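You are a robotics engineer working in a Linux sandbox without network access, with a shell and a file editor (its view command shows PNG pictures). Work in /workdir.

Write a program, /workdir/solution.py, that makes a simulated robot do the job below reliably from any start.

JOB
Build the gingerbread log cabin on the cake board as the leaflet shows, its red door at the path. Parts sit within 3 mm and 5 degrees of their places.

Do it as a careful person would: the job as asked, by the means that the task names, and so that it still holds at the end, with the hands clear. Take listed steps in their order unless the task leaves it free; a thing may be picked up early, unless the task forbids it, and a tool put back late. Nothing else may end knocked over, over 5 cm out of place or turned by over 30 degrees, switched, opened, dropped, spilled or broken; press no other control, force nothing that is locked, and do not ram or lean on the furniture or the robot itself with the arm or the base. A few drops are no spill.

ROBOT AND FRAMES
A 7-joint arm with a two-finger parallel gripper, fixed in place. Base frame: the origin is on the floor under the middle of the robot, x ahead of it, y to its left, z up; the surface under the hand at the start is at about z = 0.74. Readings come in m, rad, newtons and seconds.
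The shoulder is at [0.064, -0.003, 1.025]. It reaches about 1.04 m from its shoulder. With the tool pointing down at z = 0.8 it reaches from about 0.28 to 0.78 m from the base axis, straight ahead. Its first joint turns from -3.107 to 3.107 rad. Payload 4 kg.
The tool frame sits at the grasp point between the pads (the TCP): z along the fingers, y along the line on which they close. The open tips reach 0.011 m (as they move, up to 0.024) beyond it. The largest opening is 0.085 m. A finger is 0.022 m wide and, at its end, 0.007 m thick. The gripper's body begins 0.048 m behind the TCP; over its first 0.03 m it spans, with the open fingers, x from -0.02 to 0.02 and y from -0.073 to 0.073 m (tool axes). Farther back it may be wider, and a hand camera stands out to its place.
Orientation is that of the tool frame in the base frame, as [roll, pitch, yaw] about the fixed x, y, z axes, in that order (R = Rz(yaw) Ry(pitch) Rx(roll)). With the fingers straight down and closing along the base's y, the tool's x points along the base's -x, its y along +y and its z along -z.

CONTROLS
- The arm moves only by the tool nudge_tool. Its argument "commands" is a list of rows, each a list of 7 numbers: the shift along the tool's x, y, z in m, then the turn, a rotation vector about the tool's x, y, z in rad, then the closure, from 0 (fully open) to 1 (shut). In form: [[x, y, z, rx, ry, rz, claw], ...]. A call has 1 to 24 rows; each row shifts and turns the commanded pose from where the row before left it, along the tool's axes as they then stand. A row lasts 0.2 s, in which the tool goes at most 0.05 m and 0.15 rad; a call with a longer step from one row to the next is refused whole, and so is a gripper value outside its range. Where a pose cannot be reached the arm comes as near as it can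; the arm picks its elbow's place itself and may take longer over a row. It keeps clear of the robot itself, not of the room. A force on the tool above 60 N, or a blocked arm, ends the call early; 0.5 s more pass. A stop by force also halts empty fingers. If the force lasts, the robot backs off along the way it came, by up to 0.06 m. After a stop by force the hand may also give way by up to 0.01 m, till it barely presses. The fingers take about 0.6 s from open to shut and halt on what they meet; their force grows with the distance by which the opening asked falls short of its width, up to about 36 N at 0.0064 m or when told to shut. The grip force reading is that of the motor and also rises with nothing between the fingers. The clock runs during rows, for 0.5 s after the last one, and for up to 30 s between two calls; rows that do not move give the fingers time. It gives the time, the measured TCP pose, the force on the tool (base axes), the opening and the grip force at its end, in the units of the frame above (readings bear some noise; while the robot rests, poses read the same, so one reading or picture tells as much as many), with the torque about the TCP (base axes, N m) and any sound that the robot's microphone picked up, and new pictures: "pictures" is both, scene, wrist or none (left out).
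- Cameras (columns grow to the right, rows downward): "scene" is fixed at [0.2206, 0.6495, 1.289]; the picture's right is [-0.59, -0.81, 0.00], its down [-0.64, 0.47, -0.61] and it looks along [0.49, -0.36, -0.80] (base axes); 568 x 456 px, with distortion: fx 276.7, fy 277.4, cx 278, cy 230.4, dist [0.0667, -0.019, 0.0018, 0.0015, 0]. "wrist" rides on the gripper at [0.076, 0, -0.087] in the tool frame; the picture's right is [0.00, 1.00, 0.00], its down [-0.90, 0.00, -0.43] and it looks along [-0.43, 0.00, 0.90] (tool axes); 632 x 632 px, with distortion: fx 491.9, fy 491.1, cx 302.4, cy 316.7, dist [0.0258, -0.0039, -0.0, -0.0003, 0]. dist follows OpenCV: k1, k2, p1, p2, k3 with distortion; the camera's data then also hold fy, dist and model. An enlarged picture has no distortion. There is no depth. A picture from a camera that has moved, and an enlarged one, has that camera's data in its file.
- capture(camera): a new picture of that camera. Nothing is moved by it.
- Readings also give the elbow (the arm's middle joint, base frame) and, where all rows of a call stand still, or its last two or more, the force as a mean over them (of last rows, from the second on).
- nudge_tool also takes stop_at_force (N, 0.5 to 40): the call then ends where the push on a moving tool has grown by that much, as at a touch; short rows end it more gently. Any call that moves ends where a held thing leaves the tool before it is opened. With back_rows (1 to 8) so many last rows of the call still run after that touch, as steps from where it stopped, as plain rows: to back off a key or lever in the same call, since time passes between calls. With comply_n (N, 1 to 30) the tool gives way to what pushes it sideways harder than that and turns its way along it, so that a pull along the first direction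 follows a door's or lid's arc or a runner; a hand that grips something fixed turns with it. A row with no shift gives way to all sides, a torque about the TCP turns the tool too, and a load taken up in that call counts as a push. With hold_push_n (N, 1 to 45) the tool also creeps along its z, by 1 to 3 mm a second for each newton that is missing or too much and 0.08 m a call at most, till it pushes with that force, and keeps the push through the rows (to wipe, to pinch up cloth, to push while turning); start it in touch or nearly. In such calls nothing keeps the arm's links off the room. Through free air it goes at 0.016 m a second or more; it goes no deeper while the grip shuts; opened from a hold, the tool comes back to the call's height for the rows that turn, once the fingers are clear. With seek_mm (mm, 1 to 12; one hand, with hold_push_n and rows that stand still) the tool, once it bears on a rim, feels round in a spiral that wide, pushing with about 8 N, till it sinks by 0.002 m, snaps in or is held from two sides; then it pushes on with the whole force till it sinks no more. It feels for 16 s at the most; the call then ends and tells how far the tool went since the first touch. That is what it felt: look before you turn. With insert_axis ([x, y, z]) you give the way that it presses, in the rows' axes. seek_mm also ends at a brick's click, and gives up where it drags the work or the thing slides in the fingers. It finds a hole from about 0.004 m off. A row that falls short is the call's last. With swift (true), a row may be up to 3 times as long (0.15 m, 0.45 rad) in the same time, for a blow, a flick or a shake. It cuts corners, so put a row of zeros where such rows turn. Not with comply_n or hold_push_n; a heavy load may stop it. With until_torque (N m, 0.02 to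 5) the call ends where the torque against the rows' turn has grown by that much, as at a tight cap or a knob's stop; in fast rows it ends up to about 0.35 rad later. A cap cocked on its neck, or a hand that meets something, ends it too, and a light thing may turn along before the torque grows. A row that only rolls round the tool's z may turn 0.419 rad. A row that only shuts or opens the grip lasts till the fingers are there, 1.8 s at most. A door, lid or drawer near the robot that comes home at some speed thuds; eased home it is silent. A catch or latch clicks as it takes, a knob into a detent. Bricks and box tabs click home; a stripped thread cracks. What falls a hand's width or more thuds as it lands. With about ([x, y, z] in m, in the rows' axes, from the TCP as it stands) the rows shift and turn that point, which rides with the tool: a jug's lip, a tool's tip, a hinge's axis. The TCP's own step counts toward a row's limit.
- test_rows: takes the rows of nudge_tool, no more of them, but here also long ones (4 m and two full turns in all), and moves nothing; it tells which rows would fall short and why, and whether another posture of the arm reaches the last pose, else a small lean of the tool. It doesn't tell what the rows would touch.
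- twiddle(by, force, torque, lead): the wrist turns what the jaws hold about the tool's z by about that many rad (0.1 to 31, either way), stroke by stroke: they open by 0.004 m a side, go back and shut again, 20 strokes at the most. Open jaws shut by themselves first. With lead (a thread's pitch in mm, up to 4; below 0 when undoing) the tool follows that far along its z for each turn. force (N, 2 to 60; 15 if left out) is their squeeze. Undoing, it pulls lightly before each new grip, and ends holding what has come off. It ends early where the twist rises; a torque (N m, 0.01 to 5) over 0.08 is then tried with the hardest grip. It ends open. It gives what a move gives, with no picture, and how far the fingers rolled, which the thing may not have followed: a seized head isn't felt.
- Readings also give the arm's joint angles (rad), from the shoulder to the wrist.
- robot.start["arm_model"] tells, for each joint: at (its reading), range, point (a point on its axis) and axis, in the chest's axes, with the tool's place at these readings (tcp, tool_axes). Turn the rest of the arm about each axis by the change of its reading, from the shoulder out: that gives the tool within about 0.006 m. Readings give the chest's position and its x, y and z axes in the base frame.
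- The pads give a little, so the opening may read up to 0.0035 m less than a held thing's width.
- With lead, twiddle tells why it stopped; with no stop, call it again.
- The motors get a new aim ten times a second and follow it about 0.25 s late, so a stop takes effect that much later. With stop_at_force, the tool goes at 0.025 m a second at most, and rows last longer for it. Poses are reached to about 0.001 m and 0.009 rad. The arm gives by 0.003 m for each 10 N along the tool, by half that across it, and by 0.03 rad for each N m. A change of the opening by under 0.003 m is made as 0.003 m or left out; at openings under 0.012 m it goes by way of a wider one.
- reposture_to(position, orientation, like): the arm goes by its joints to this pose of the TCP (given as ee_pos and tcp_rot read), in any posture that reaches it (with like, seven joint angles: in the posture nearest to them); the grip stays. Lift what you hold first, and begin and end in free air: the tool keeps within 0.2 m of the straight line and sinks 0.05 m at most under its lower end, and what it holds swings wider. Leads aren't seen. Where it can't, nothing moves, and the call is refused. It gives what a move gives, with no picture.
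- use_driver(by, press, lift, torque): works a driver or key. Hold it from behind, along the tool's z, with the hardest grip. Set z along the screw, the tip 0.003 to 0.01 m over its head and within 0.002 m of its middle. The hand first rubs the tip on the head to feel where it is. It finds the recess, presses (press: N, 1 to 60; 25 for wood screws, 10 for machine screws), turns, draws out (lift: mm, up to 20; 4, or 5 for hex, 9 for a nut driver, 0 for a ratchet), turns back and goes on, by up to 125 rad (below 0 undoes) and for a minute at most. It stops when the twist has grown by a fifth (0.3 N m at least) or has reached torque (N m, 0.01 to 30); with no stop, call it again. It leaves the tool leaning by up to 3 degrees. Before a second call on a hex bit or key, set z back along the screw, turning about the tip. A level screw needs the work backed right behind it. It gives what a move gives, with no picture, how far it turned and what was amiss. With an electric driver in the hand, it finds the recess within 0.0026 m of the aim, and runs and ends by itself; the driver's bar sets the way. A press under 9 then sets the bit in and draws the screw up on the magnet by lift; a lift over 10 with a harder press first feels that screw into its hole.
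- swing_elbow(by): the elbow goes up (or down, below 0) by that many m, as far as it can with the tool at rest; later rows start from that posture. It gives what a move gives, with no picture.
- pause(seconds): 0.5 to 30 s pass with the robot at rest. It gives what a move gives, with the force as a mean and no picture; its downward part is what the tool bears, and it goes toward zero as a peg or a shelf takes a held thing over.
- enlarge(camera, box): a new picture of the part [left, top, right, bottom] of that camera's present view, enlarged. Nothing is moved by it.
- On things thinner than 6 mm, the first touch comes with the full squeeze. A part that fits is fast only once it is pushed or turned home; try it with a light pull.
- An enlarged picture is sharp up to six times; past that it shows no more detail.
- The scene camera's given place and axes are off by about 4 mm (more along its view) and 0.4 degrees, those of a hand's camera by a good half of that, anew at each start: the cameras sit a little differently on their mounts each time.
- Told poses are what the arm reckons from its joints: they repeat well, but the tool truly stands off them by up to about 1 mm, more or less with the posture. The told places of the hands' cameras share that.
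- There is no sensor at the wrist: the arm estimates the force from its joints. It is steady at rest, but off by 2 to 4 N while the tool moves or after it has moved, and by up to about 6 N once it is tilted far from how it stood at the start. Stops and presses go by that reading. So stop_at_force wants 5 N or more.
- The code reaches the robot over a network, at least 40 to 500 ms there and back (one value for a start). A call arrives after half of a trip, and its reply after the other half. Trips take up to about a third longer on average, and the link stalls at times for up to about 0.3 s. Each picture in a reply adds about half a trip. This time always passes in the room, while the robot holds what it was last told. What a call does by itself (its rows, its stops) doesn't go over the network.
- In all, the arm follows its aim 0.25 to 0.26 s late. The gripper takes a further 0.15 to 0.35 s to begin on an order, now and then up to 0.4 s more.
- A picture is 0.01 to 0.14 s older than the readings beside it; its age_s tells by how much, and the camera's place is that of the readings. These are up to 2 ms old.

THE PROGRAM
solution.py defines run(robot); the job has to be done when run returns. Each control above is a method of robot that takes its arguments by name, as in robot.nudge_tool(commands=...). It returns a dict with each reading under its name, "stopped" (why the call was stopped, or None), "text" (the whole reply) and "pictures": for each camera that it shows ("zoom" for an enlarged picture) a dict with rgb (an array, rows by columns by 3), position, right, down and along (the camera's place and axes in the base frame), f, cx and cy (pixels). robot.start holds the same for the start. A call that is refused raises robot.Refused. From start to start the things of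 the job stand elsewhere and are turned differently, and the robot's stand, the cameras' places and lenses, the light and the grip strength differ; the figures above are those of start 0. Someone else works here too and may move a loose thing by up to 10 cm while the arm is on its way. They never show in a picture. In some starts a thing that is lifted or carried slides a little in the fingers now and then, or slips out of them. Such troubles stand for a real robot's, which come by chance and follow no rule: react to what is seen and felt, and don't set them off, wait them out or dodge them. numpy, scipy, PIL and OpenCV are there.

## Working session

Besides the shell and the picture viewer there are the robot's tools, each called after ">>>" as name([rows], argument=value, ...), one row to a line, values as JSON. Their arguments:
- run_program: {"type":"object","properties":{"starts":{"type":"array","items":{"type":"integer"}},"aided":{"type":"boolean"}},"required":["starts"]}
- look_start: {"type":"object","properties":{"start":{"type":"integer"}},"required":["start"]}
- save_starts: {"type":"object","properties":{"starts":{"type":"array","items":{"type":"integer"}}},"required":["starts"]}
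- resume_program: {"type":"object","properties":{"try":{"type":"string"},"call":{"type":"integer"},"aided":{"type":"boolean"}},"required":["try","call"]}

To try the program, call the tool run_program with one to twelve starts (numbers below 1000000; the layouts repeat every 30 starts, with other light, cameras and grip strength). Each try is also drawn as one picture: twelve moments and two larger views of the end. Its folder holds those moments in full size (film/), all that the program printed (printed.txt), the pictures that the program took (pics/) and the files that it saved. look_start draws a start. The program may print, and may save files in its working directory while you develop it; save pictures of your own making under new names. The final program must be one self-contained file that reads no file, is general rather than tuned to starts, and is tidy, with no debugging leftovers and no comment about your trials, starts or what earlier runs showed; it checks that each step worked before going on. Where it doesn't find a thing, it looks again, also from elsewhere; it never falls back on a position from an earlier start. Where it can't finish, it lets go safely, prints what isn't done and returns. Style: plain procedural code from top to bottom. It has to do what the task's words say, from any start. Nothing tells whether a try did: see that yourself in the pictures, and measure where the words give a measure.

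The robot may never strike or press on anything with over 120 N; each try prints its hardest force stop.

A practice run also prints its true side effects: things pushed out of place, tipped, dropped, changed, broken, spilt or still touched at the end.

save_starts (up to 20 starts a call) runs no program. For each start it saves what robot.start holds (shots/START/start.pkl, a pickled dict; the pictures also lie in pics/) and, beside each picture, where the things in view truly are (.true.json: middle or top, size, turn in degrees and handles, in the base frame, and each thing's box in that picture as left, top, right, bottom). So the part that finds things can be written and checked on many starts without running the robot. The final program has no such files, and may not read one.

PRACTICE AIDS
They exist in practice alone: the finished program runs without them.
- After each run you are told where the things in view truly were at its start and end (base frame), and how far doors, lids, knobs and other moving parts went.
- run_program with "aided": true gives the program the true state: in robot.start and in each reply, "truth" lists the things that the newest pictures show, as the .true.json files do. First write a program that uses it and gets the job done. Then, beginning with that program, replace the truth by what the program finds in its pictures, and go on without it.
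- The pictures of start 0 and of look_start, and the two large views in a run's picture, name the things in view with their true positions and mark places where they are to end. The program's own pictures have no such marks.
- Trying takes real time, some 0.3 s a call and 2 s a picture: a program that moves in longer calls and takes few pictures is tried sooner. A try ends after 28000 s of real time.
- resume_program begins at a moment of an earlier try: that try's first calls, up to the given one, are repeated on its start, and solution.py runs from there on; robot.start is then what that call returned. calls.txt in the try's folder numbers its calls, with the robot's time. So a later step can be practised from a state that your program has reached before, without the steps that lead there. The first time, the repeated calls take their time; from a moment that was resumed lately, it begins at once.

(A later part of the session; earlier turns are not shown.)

View /workdir/dev/m_scene.png

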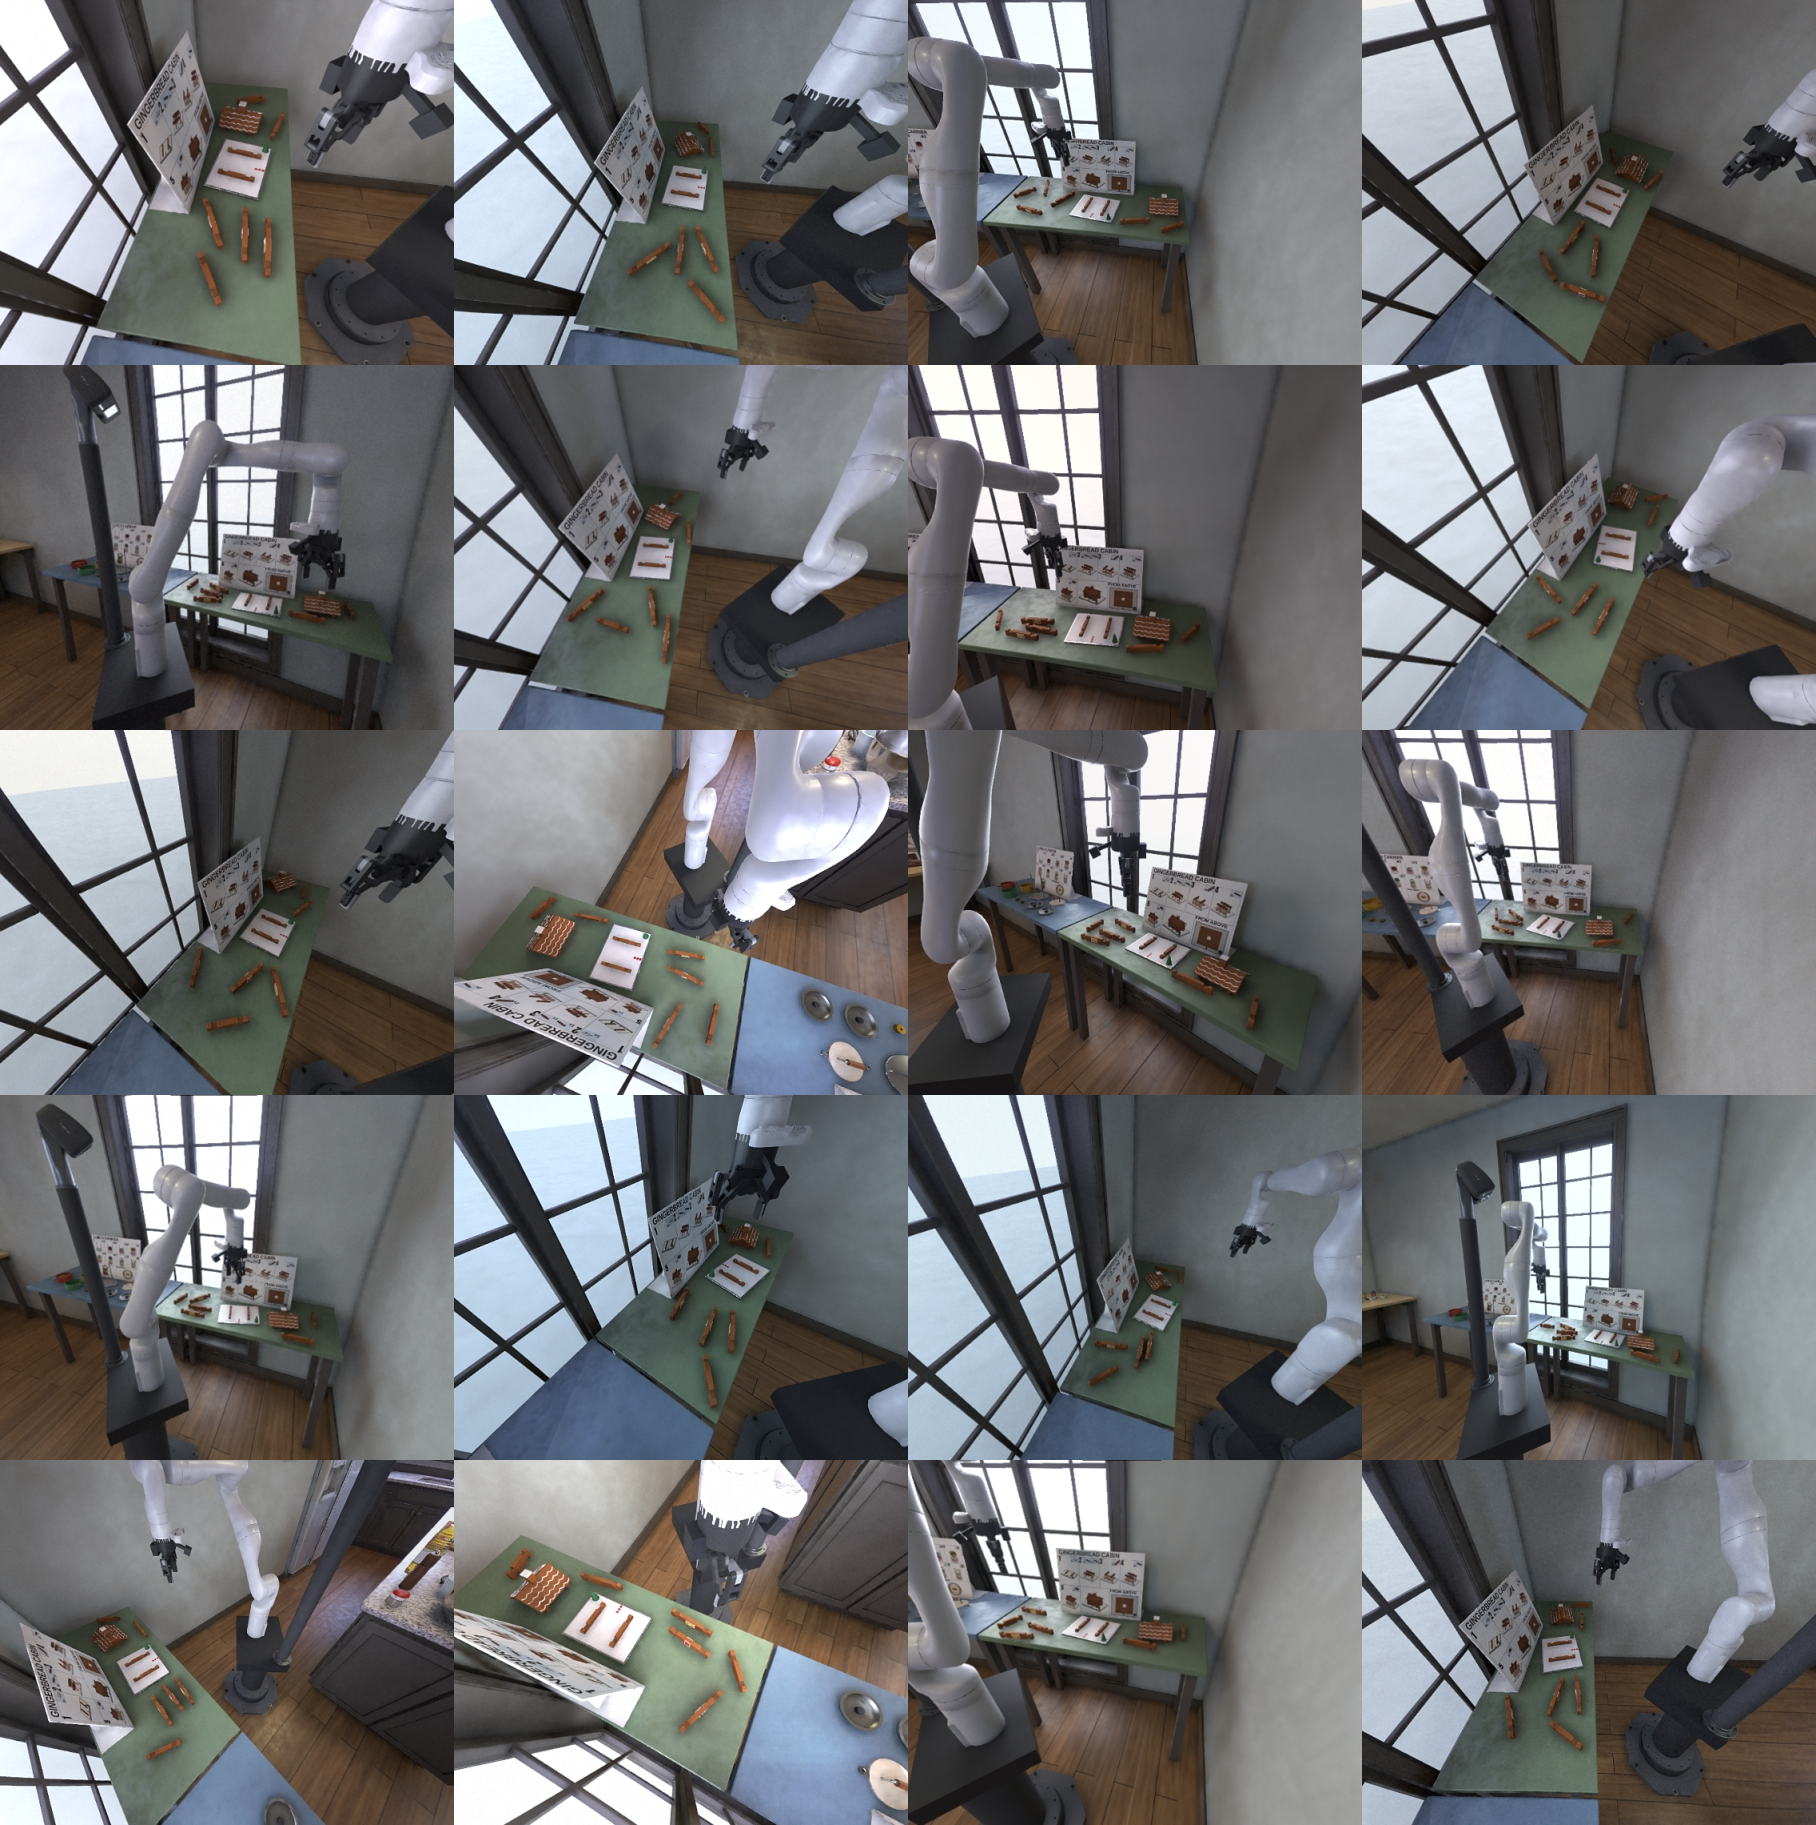

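View /workdir/dev/m_wrist.png

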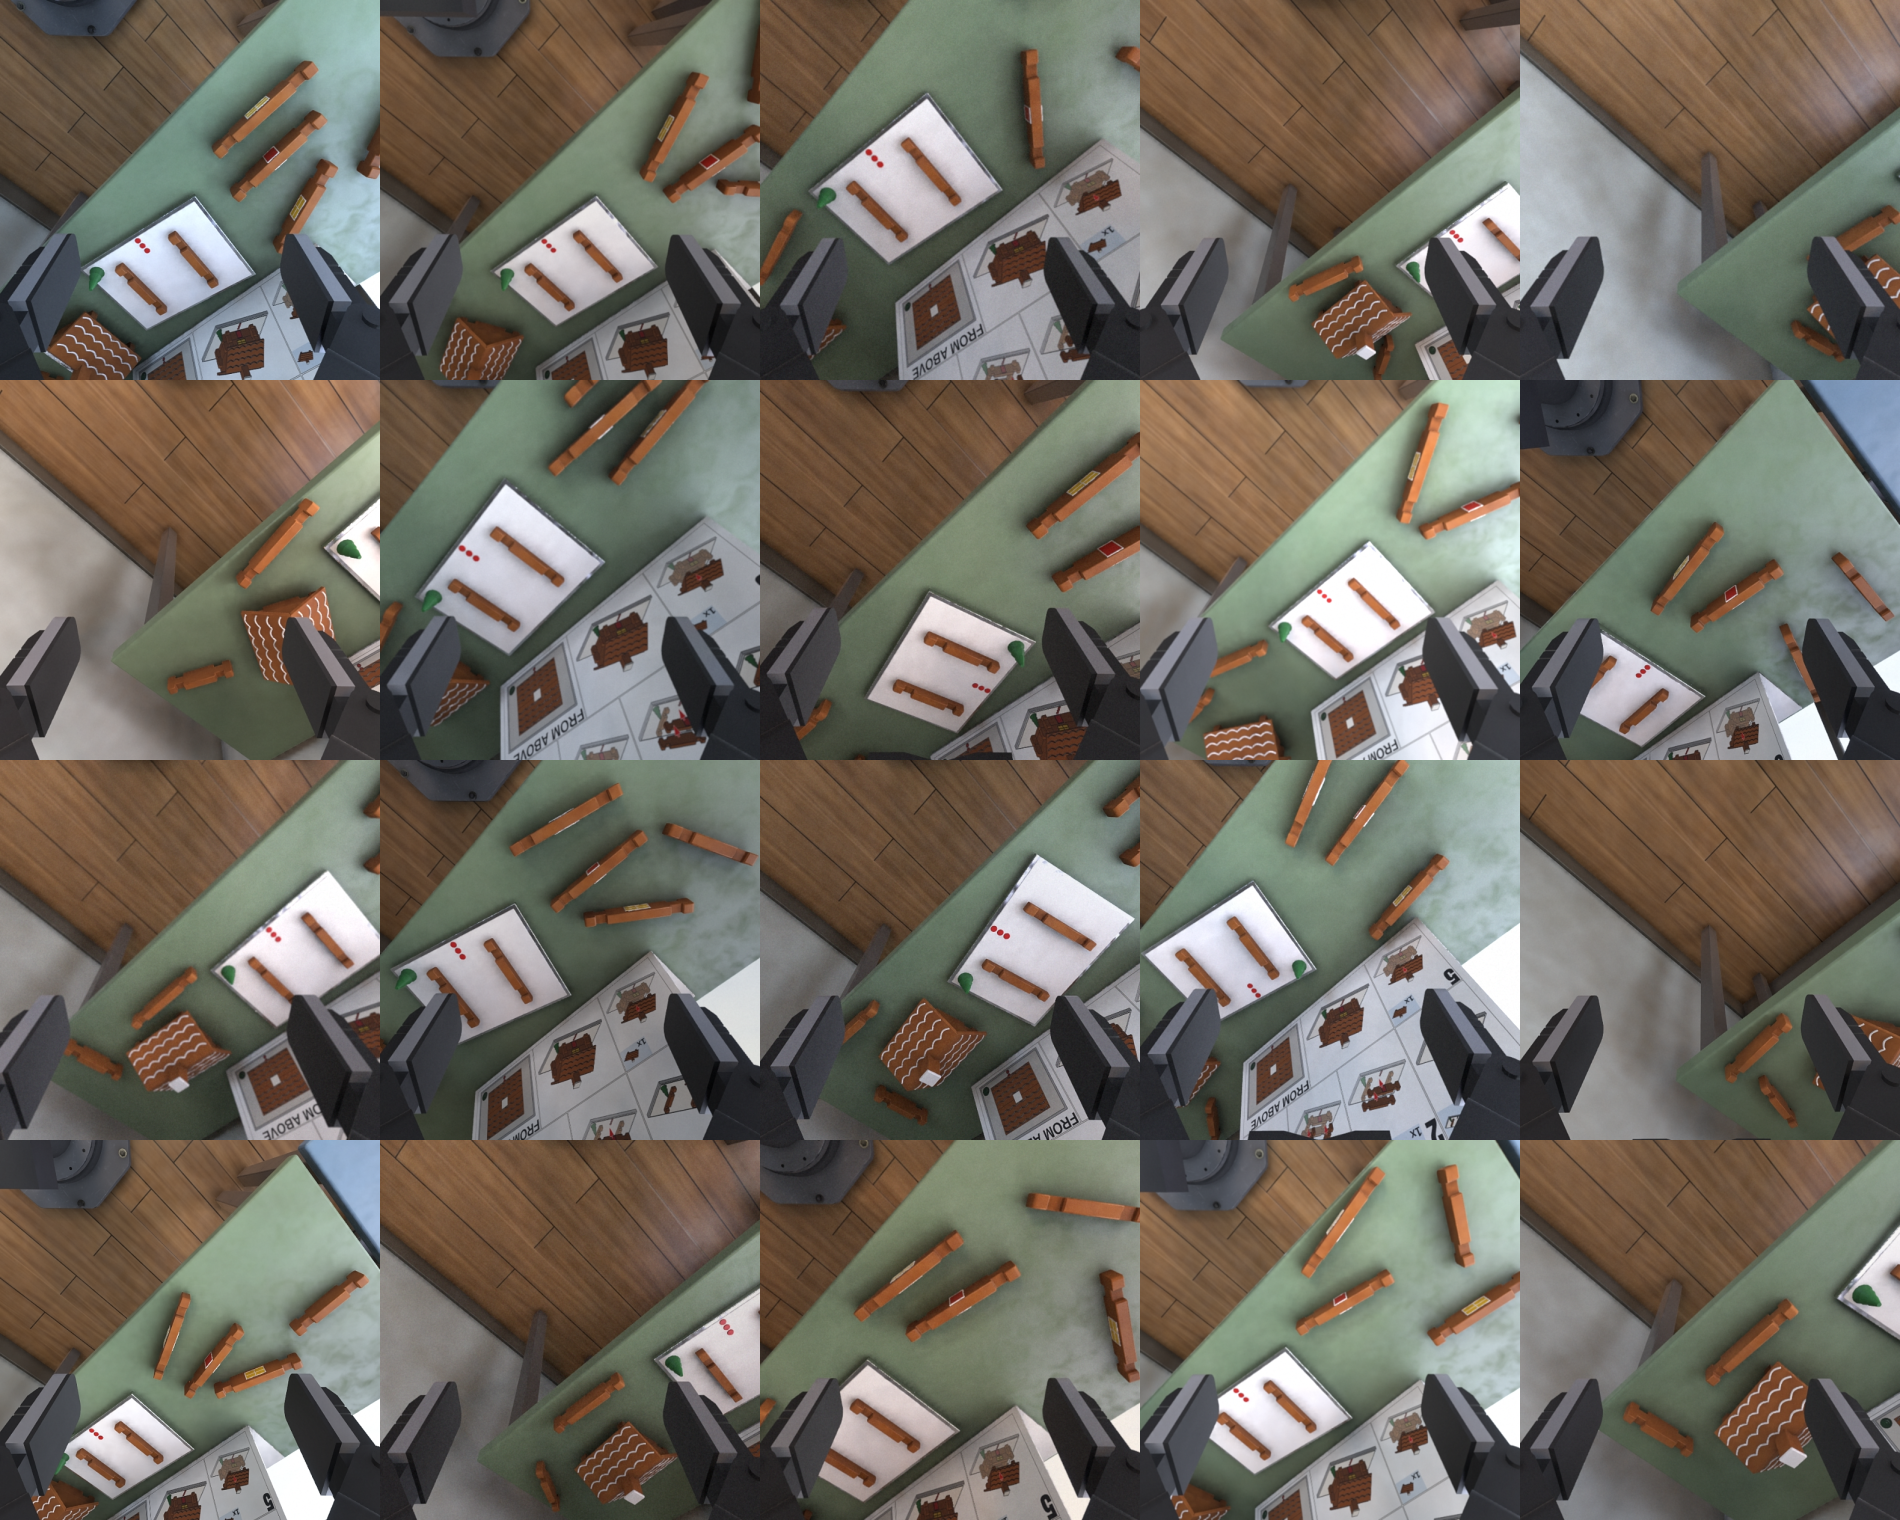

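```bash
cd /workdir; cat > dev/lib0.py <<'EOF'
import numpy as np, cv2, pickle
from scipy.spatial.transform import Rotation as Rot

def pose(r):
    return np.array(r["ee_pos"], float), Rot.from_euler("xyz", r["tcp_rot"]).as_matrix()

def tool(heading, lean=0.0):
    """Tool pointing down, leaning outward (along heading) by lean; camera on the side opposite to heading."""
    h = np.array([np.cos(heading), np.sin(heading), 0])
    z = np.sin(lean) * h + np.array([0, 0, -np.cos(lean)])
    x = -np.cos(lean) * h + np.array([0, 0, -np.sin(lean)])
    return np.column_stack([x, np.cross(z, x), z])

def rows_to(p0, R0, p1, R1, claw, step=0.04, turn=0.13):
    rv = Rot.from_matrix(R0.T @ R1).as_rotvec()
    n = int(max(1, np.ceil(np.linalg.norm(p1 - p0) / step), np.ceil(np.linalg.norm(rv) / turn)))
    rows = []
    R = R0
    for i in range(n):
        rows.append([*(R.T @ (p1 - p0) / n), *(rv / n), claw])
        R = R @ Rot.from_rotvec(rv / n).as_matrix()
    return [[float(v) for v in r] for r in rows]

class S: pass
def go(robot, p, R, claw=0, pictures="none", **kw):
    p0, R0 = pose(S.r)
    rows = rows_to(p0, R0, np.array(p, float), R, claw)
    for i in range(0, len(rows), 24):
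        S.r = robot.nudge_tool(commands=rows[i:i+24], pictures=pictures if i + 24 >= len(rows) else "none", **kw)
    p1, R1 = pose(S.r)
    print("go", np.round(p, 4), "err", np.round(p1 - p, 4), np.round(Rot.from_matrix(R.T @ R1).as_rotvec(), 4), S.r["stopped"], S.r["joint angles"], S.r["contact_force"])
    return S.r
EOF
cat dev/lib0.py > solution.py; cat >> solution.py <<'EOF'

def run(robot):
    S.r = robot.start
    T = {t["name"]: t for t in robot.start["truth"]}
    print(robot.start["truth"])
    c = np.array([0.712, 0.43, 0.888])
    R = tool(np.radians(45), np.radians(40))
    along = R @ np.array([-0.43, 0, 0.9])
    cam = c - 0.45 * along + [0, 0, 0.07]
    r = go(robot, cam - R @ np.array([0.076, 0, -0.087]), R, pictures="both")
    print(r["text"])
    for box in ([60, 60, 330, 330], [300, 60, 570, 330], [60, 200, 330, 470], [300, 200, 570, 470]):
        z = robot.enlarge(camera="wrist", box=box)
        print({k: (v if k != "rgb" else v.shape) for k, v in z["pictures"]["zoom"].items()})
    print(z["text"])
    cam = c - 0.33 * along + [0, 0, 0.13]
    r = go(robot, cam - R @ np.array([0.076, 0, -0.087]), R, pictures="wrist")
    for box in ([30, 60, 330, 360], [300, 60, 600, 360]):
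        z = robot.enlarge(camera="wrist", box=box)
EOF
```

```text
(no output)
```

>>> run_program(starts=[0], aided=true)

```text
start 0: the program ran to its end; ended at 10 s after 8 calls; force stops 0; side effects: none; picture: runs/003_start0/film.png
truly, at the start (base frame, m): cake board middle [0.574, 0.313, 0.764], turned -55.0 degrees; door log middle [0.384, 0.454, 0.754], turned -41.0 degrees; long log middle [0.642, 0.079, 0.754], turned 119.0 degrees; short log middle [0.35, 0.587, 0.754], turned -12.0 degrees; window log middle [0.326, 0.429, 0.754], turned -45.0 degrees; short log middle [0.829, 0.049, 0.754], turned 64.0 degrees; window log middle [0.459, 0.502, 0.754], turned 161.0 degrees; cabin roof middle [0.745, 0.169, 0.784], turned 37.0 degrees; cabin leaflet middle [0.712, 0.43, 0.888], turned -45.0 degrees
truly, at the end (base frame, m): cake board middle [0.574, 0.313, 0.764], turned -55.0 degrees; door log middle [0.384, 0.454, 0.754], turned -41.0 degrees; long log middle [0.642, 0.079, 0.754], turned 119.0 degrees; short log middle [0.35, 0.587, 0.754], turned -12.0 degrees; window log middle [0.326, 0.429, 0.754], turned -45.0 degrees; short log middle [0.829, 0.049, 0.754], turned 64.0 degrees; window log middle [0.459, 0.502, 0.754], turned 161.0 degrees; cabin roof middle [0.745, 0.169, 0.784], turned 37.0 degrees; cabin leaflet middle [0.712, 0.43, 0.888], turned -45.0 degrees
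g', 'centre': [0.326, 0.429, 0.754], 'size': [0.144, 0.013, 0.028], 'yaw': -45.0, 'tilt': 0, 'foot_top_z': [0.74, 0.768]}, {'name': 'short log', 'centre': [0.829, 0.049, 0.754], 'size': [0.116, 0.013, 0.028], 'yaw': 64.0, 'tilt': 0, 'foot_top_z': [0.74, 0.768]}, {'name': 'window log', 'centre': [0.459, 0.502, 0.754], 'size': [0.144, 0.013, 0.028], 'yaw': 161.0, 'tilt': 0, 'foot_top_z': [0.74, 0.768]}, {'name': 'cabin roof', 'centre': [0.745, 0.169, 0.784], 'size': [0.144, 0.126, 0.089], 'yaw': 37.0, 'tilt': 0, 'foot_top_z': [0.74, 0.829]}, {'name': 'cabin leaflet', 'centre': [0.712, 0.43, 0.888], 'size': [0.42, 0.115, 0.296], 'yaw': -45.0, 'tilt': 0, 'foot_top_z': [0.74, 1.036]}]
go [0.5038 0.2218 1.1261] err [-0.0002 -0.0005 -0.0001] [-0.0038  0.0001  0.0021] None [-0.932, 0.475, -1.695, 1.784, 0.527, 0.742, 3.056] [-0.8, 1.5, -2.1]
time_s: 3.8
ee_pos: [0.5036, 0.2213, 1.126]
tcp_rot: [3.136, 0.698, -2.359]
contact_force: [-0.8, 1.5, -2.1]
moment: [-0.06, -0.44, 0.08]
grip_width: 0.0853
finger_force: 0.1
joint angles: [-0.932, 0.475, -1.695, 1.784, 0.527, 0.742, 3.056]
elbow: [0.1608, -0.1582, 1.402]
joints allow a turn about the tool's z of: [6.283, -0.524]
chest position: [-0.0001, 0.0001, 1.0247]
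chest axes: [[1.0, 0.0, 0.0], [0.0, 1.0, 0.0], [0.0, 0.0, 1.0]]
{'position': array([0.4213, 0.1408, 1.1444]), 'right': array([-0.7048,  0.7094,  0.0043]), 'down': array([0.2981, 0.2907, 0.9092]), 'along': array([ 0.6437,  0.6421, -0.4164]), 'f': 1157.1, 'cx': 566.7, 'cy': 600.6, 'age_s': 0.113, 'rgb': (632, 632, 3)}
{'position': array([0.4213, 0.1409, 1.1445]), 'right': array([-0.7048,  0.7094,  0.0041]), 'down': array([0.298 , 0.2909, 0.9091]), 'along': array([ 0.6437,  0.642 , -0.4164]), 'f': 1157.1, 'cx': 6.1, 'cy': 600.6, 'age_s': 0.107, 'rgb': (632, 632, 3)}
{'position': array([0.4213, 0.1409, 1.1444]), 'right': array([-0.7048,  0.7094,  0.0042]), 'down': array([0.2981, 0.2908, 0.9092]), 'along': array([ 0.6437,  0.642 , -0.4164]), 'f': 1152.1, 'cx': 565.6, 'cy': 273.1, 'age_s': 0.118, 'rgb': (632, 632, 3)}
{'position': array([0.4213, 0.1408, 1.1444]), 'right': array([-0.7048,  0.7094,  0.0043]), 'down': array([0.2981, 0.2908, 0.9092]), 'along': array([ 0.6437,  0.642 , -0.4164]), 'f': 1151.7, 'cx': 7.6, 'cy': 273.3, 'age_s': 0.109, 'rgb': (632, 632, 3)}
2.34 times; it has an f, cx and cy of its own
go [0.5809 0.2989 1.1365] err [ 0.0007  0.0004 -0.001 ] [ 0.0015  0.0031 -0.0002] None [-0.419, 0.623, -1.443, 1.482, 0.794, 0.894, 2.866] [-1.4, -1.0, -0.9]
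```

```bash
cd /workdir; ls -R runs/003_start0; cat runs/003_start0/calls.txt
```

```text
runs/003_start0:
calls.txt
film
film.png
pics
printed.txt
solution.py

runs/003_start0/film:
00_0s.png
01_0s.png
02_4s.png
03_4s.png
04_4s.png
05_4s.png
06_9s.png
07_9s.png
08_9s.png
09_9s.png
10_10s.png
11_10s.png

runs/003_start0/pics:
000_scene.json
000_scene.png
000_wrist.json
000_wrist.png
001_scene.json
001_scene.png
001_wrist.json
001_wrist.png
002_zoom.json
002_zoom.png
003_zoom.json
003_zoom.png
004_zoom.json
004_zoom.png
005_zoom.json
005_zoom.png
006_wrist.json
006_wrist.png
007_zoom.json
007_zoom.png
008_zoom.json
008_zoom.png
1 3.8 s nudge_tool
2 4.6 s enlarge
3 5.2 s enlarge
4 5.8 s enlarge
5 6.3 s enlarge
6 8.0 s nudge_tool
7 8.6 s enlarge
8 9.1 s enlarge
```

View /workdir/runs/003_start0/film.png

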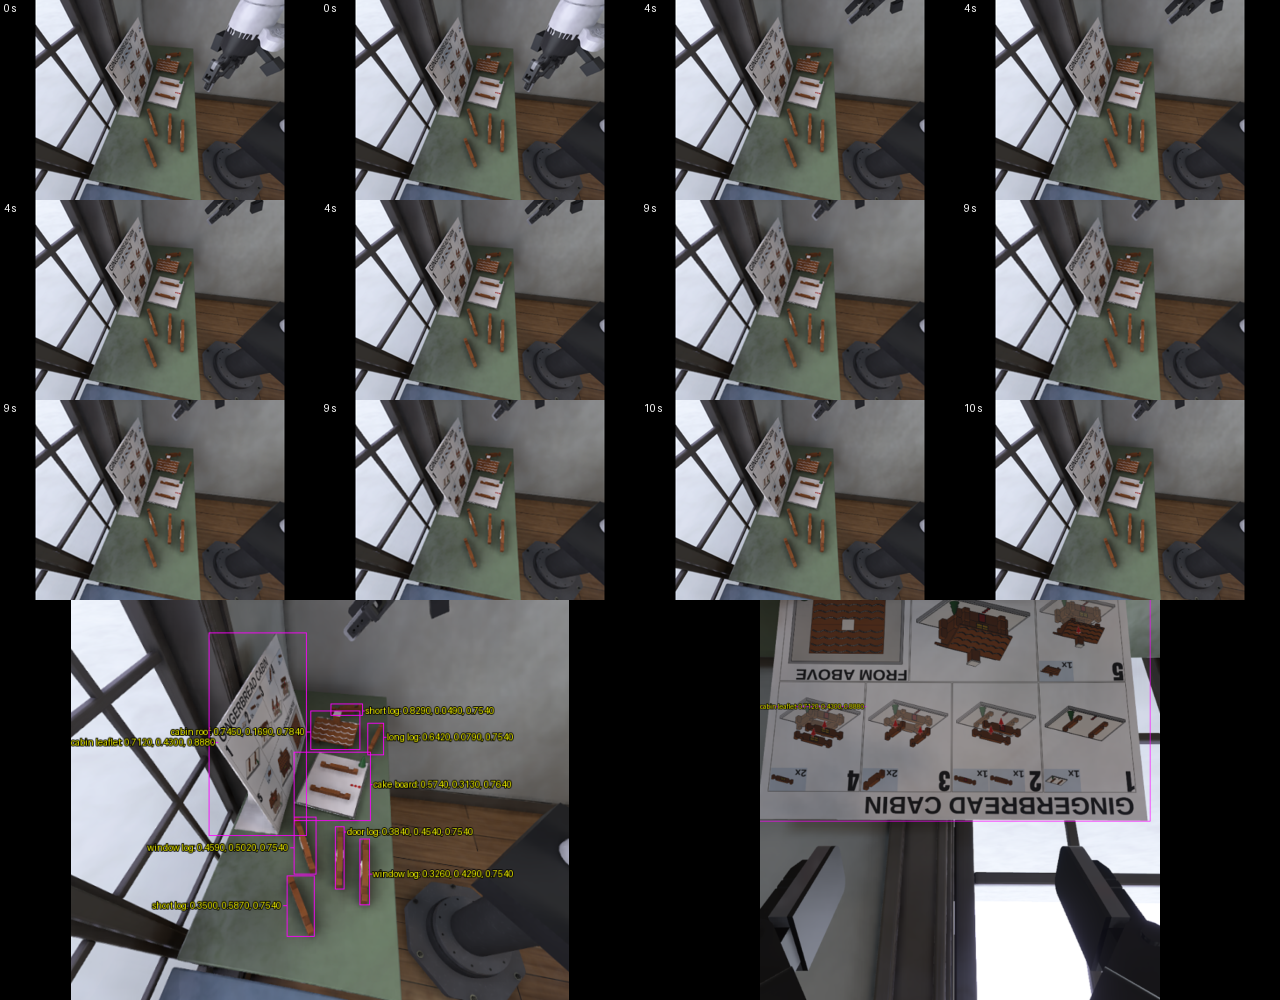

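```bash
cd /workdir; python3 -c "
import cv2,numpy as np
p='runs/003_start0/pics/'
L=lambda n: cv2.imread(p+n+'.png')[::-1,::-1]
cv2.imwrite('dev/a.png',np.vstack([np.hstack([L('008_zoom'),L('007_zoom'),L('001_wrist')]),np.hstack([L('003_zoom'),L('002_zoom'),L('006_wrist')])]))
"
```

```text
(no output)
```

View /workdir/dev/a.png

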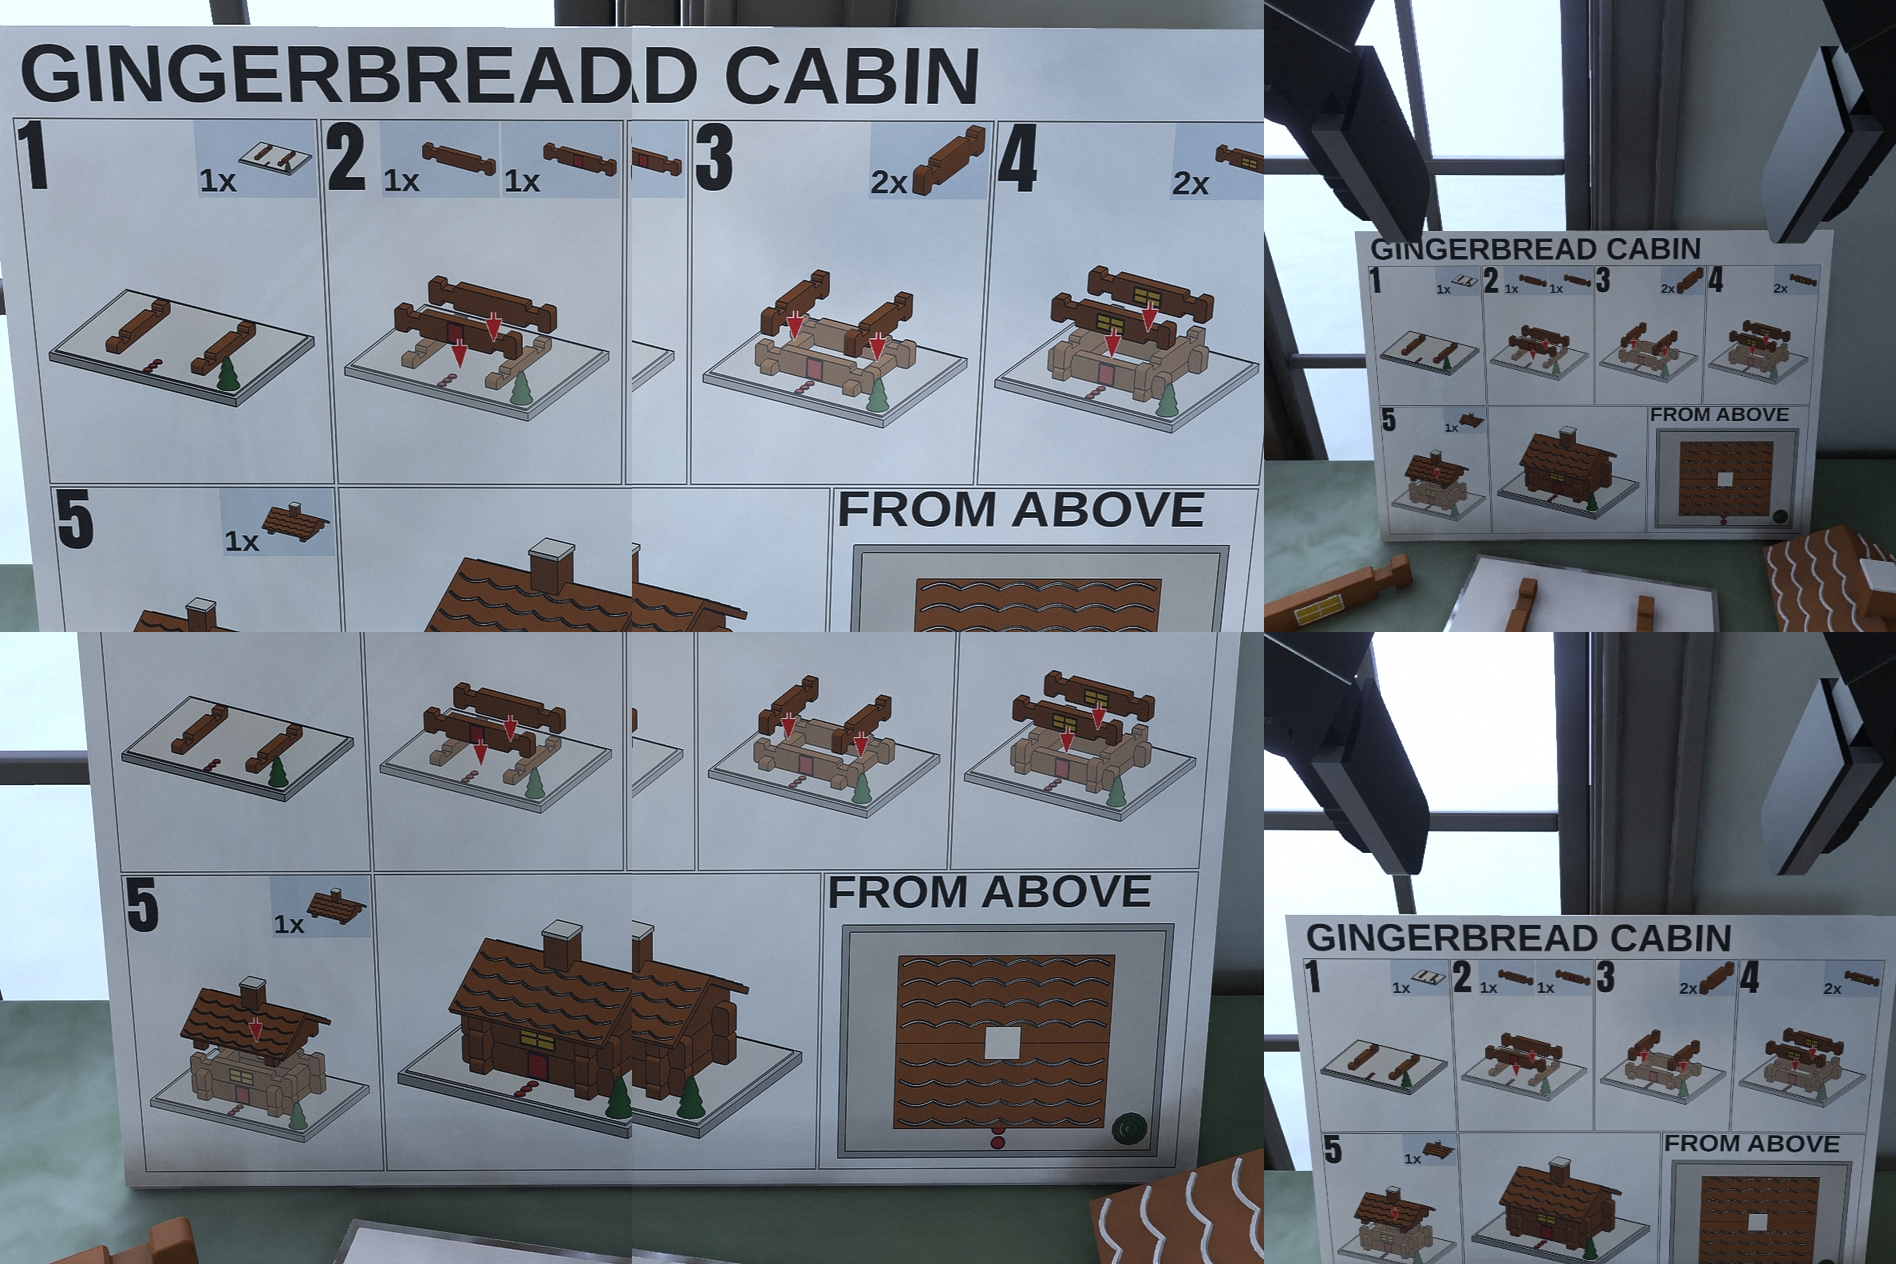

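```bash
cd /workdir; cat dev/lib0.py > solution.py; cat >> solution.py <<'EOF'

CAM = np.array([0.076, 0, -0.087])
def view(robot, c, heading, lean, dist, up=0.25):
    R = tool(np.radians(heading), np.radians(lean))
    along = R @ np.array([-0.43, 0, 0.9]); down = R @ np.array([-0.9, 0, -0.43])
    d = along - up * down; d /= np.linalg.norm(d)
    cam = np.array(c) - dist * d
    r = go(robot, cam - R @ CAM, R, pictures="wrist")
    return r
def zoom(robot, c, half):
    p = S.r["pictures"]["wrist"]
    d = np.array(c) - p["position"]
    z = d @ p["along"]
    u = p["cx"] + p["f"] * (d @ p["right"]) / z; v = p["cy"] + p["f"] * (d @ p["down"]) / z
    h = half * p["f"] / z
    robot.enlarge(camera="wrist", box=[int(max(0, u - h)), int(max(0, v - h)), int(min(631, u + h)), int(min(631, v + h))])

def run(robot):
    S.r = robot.start
    b = np.array([0.574, 0.313, 0.75])
    view(robot, b, 35, -10, 0.30); zoom(robot, b, 0.075)
    # window log from the side
    w = np.array([0.326, 0.429, 0.754]); e = np.array([np.cos(np.radians(-45)), np.sin(np.radians(-45)), 0])
    go(robot, [0.35, 0.35, 0.95], tool(np.radians(45), 0))
    view(robot, w, 45, 30, 0.22); zoom(robot, w, 0.08); zoom(robot, w + 0.05 * e, 0.03); zoom(robot, w, 0.03)
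    go(robot, [0.35, 0.35, 0.95], tool(np.radians(45), 0))
    view(robot, w, 45, -25, 0.22, 0); zoom(robot, w, 0.08); zoom(robot, w + 0.05 * e, 0.03); zoom(robot, w, 0.03)
    go(robot, [0.35, 0.35, 0.95], tool(np.radians(0), 0))
    view(robot, w, -45, 0, 0.22, 0); zoom(robot, w, 0.08); zoom(robot, w - 0.06 * e, 0.03)
    go(robot, [0.45, 0.25, 0.97], tool(np.radians(0), 0))
    f = np.array([0.745, 0.169, 0.784])
    view(robot, f, 37, 35, 0.28); zoom(robot, f, 0.08)
    go(robot, [0.6, 0.2, 0.97], tool(np.radians(0), 0))
    view(robot, f, 37, -15, 0.28); zoom(robot, f, 0.09)
    go(robot, [0.5, 0.2, 0.97], tool(np.radians(0), 0))
    view(robot, b, 35, 30, 0.26); zoom(robot, b, 0.08)
    go(robot, [0.5, 0.3, 0.97], tool(np.radians(0), 0))
    view(robot, b, -50, 25, 0.26); zoom(robot, b, 0.08)
EOF
```

```text
(no output)
```

>>> run_program(starts=[0], aided=true)

```text
start 0: the program ran to its end; ended at 47 s after 28 calls; force stops 0; side effects: none; picture: runs/004_start0/film.png
truly, at the start (base frame, m): cake board middle [0.574, 0.313, 0.764], turned -55.0 degrees; door log middle [0.384, 0.454, 0.754], turned -41.0 degrees; long log middle [0.642, 0.079, 0.754], turned 119.0 degrees; short log middle [0.35, 0.587, 0.754], turned -12.0 degrees; window log middle [0.326, 0.429, 0.754], turned -45.0 degrees; short log middle [0.829, 0.049, 0.754], turned 64.0 degrees; window log middle [0.459, 0.502, 0.754], turned 161.0 degrees; cabin roof middle [0.745, 0.169, 0.784], turned 37.0 degrees; cabin leaflet middle [0.712, 0.43, 0.888], turned -45.0 degrees
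truly, at the end (base frame, m): cake board middle [0.574, 0.313, 0.764], turned -55.0 degrees; door log middle [0.384, 0.454, 0.754], turned -41.0 degrees; long log middle [0.642, 0.079, 0.754], turned 119.0 degrees; short log middle [0.35, 0.587, 0.754], turned -12.0 degrees; window log middle [0.326, 0.429, 0.754], turned -45.0 degrees; short log middle [0.829, 0.049, 0.754], turned 64.0 degrees; window log middle [0.459, 0.502, 0.754], turned 161.0 degrees; cabin roof middle [0.745, 0.169, 0.784], turned 37.0 degrees; cabin leaflet middle [0.712, 0.43, 0.888], turned -45.0 degrees
go [0.6165 0.3428 0.951 ] err [-0.0174 -0.0007  0.0044] [-0.0001 -0.0134  0.0398] None [0.499, 1.148, -0.588, 0.281, 0.532, 1.915, 3.054] [-0.3, -1.8, 0.7]
go [0.35 0.35 0.95] err [-0.0004 -0.0003  0.001 ] [-0.0004 -0.004  -0.0022] None [0.367, 0.559, -0.799, 1.607, 0.429, 1.157, 2.665] [1.5, -2.4, -1.6]
go [0.3002 0.4032 0.8814] err [0.0002 0.0001 0.0006] [-0.0022  0.0066  0.0077] None [0.998, 0.386, -0.185, 2.194, 1.279, 0.257, 1.559] [1.0, -0.9, 0.0]
go [0.35 0.35 0.95] err [-0.0002  0.0001  0.0003] [-0.0016  0.     -0.0052] None [0.356, 0.571, -0.82, 1.602, 0.442, 1.164, 2.658] [-0.2, -0.2, -0.8]
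go [0.3472 0.4502 0.863 ] err [ 0.0003  0.0001 -0.0003] [ 0.0004 -0.0013  0.0025] None [0.74, 1.127, -0.684, 0.824, 0.44, 1.74, 2.693] [1.0, -0.2, -0.1]
go [0.35 0.35 0.95] err [ 0.     -0.0001 -0.0001] [-0.0036 -0.002   0.0036] None [0.469, 0.51, -0.614, 1.613, 0.318, 1.119, 1.974] [-0.9, -0.8, -0.2]
go [0.3127 0.4423 0.8655] err [-0.0007  0.0002 -0.0005] [ 0.0056 -0.005  -0.0068] None [0.836, 0.689, -0.36, 1.532, 0.278, 0.976, 1.086] [-1.2, -2.8, 0.2]
go [0.45 0.25 0.97] err [-0.0007 -0.0013  0.0004] [-0.0076 -0.002   0.0004] None [0.168, 0.497, -0.606, 1.552, 0.295, 1.18, 2.314] [1.6, -1.1, -1.1]
go [0.6724 0.1143 0.9491] err [ 0.0004 -0.0004  0.0001] [ 0.0017  0.0028 -0.0056] None [-0.611, 0.836, -1.126, 1.627, 0.85, 0.6, 3.065] [-1.8, -1.3, -0.8]
go [0.6  0.2  0.97] err [ 0.0008  0.0001 -0.0004] [0.0006 0.002  0.0066] None [-0.016, 0.846, -0.876, 1.07, 0.616, 1.47, 2.405] [-0.4, -2.5, 0.7]
go [0.7993 0.2099 0.9598] err [-0.1156 -0.0049  0.0058] [-0.0482 -0.1438  0.3745] None [0.307, 1.218, -0.764, 0.066, 0.764, 1.99, 3.06] [-1.1, -1.0, -1.0]
go [0.5  0.2  0.97] err [ 0.0011  0.0004 -0.0006] [-0.0016 -0.002  -0.0036] None [-0.12, 0.663, -0.958, 1.463, 0.55, 1.299, 2.262] [-0.6, -0.5, -0.2]
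go [0.5224 0.2769 0.9074] err [ 0.0004 -0.0011  0.0006] [0.001  0.0076 0.0081] None [-0.11, 0.604, -0.895, 1.95, 1.15, 0.48, 2.206] [-0.1, -1.0, -2.0]
go [0.5  0.3  0.97] err [-0.0014  0.     -0.0003] [-0.0016  0.     -0.0066] None [0.143, 0.752, -0.913, 1.278, 0.583, 1.379, 2.126] [1.1, -1.4, -0.4]
go [0.5425 0.3505 0.9123] err [ 0.0004 -0.0011 -0.0005] [-0.0003 -0.0057  0.0026] None [0.639, 0.878, -0.459, 1.115, 0.785, 1.412, 1.086] [1.1, -0.4, -1.5]
```

```bash
cd /workdir; ls runs/004_start0/pics/*.png; cat > dev/mont.py <<'EOF'
import sys,cv2,numpy as np,glob,os
def mont(files,out,cols=3,size=632):
    ims=[]
    for f in files:
        im=cv2.imread(f); s=size/max(im.shape[:2]); im=cv2.resize(im,None,fx=s,fy=s,interpolation=cv2.INTER_AREA)
        c=np.zeros((size,size,3),np.uint8); c[:im.shape[0],:im.shape[1]]=im[:size,:size]
        cv2.putText(c,os.path.basename(f)[:-4],(4,16),0,0.55,(0,255,255),2); ims.append(c)
    while len(ims)%cols: ims.append(np.zeros_like(ims[0]))
    cv2.imwrite(out,np.vstack([np.hstack(ims[i:i+cols]) for i in range(0,len(ims),cols)]))
if __name__=="__main__":
    mont(sys.argv[4:],sys.argv[1],int(sys.argv[2]),int(sys.argv[3]))
EOF
Z=(runs/004_start0/pics/*zoom.png); python3 dev/mont.py dev/a.png 3 632 ${Z[@]:0:9}; python3 dev/mont.py dev/b.png 3 632 ${Z[@]:9} runs/004_start0/pics/001_wrist.png
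```

```text
runs/004_start0/pics/000_scene.png
runs/004_start0/pics/000_wrist.png
runs/004_start0/pics/001_wrist.png
runs/004_start0/pics/002_zoom.png
runs/004_start0/pics/005_wrist.png
runs/004_start0/pics/006_zoom.png
runs/004_start0/pics/007_zoom.png
runs/004_start0/pics/008_zoom.png
runs/004_start0/pics/011_wrist.png
runs/004_start0/pics/012_zoom.png
runs/004_start0/pics/013_zoom.png
runs/004_start0/pics/014_zoom.png
runs/004_start0/pics/017_wrist.png
runs/004_start0/pics/018_zoom.png
runs/004_start0/pics/019_zoom.png
runs/004_start0/pics/022_wrist.png
runs/004_start0/pics/023_zoom.png
runs/004_start0/pics/026_wrist.png
runs/004_start0/pics/027_zoom.png
runs/004_start0/pics/030_wrist.png
runs/004_start0/pics/031_zoom.png
runs/004_start0/pics/034_wrist.png
runs/004_start0/pics/035_zoom.png
```

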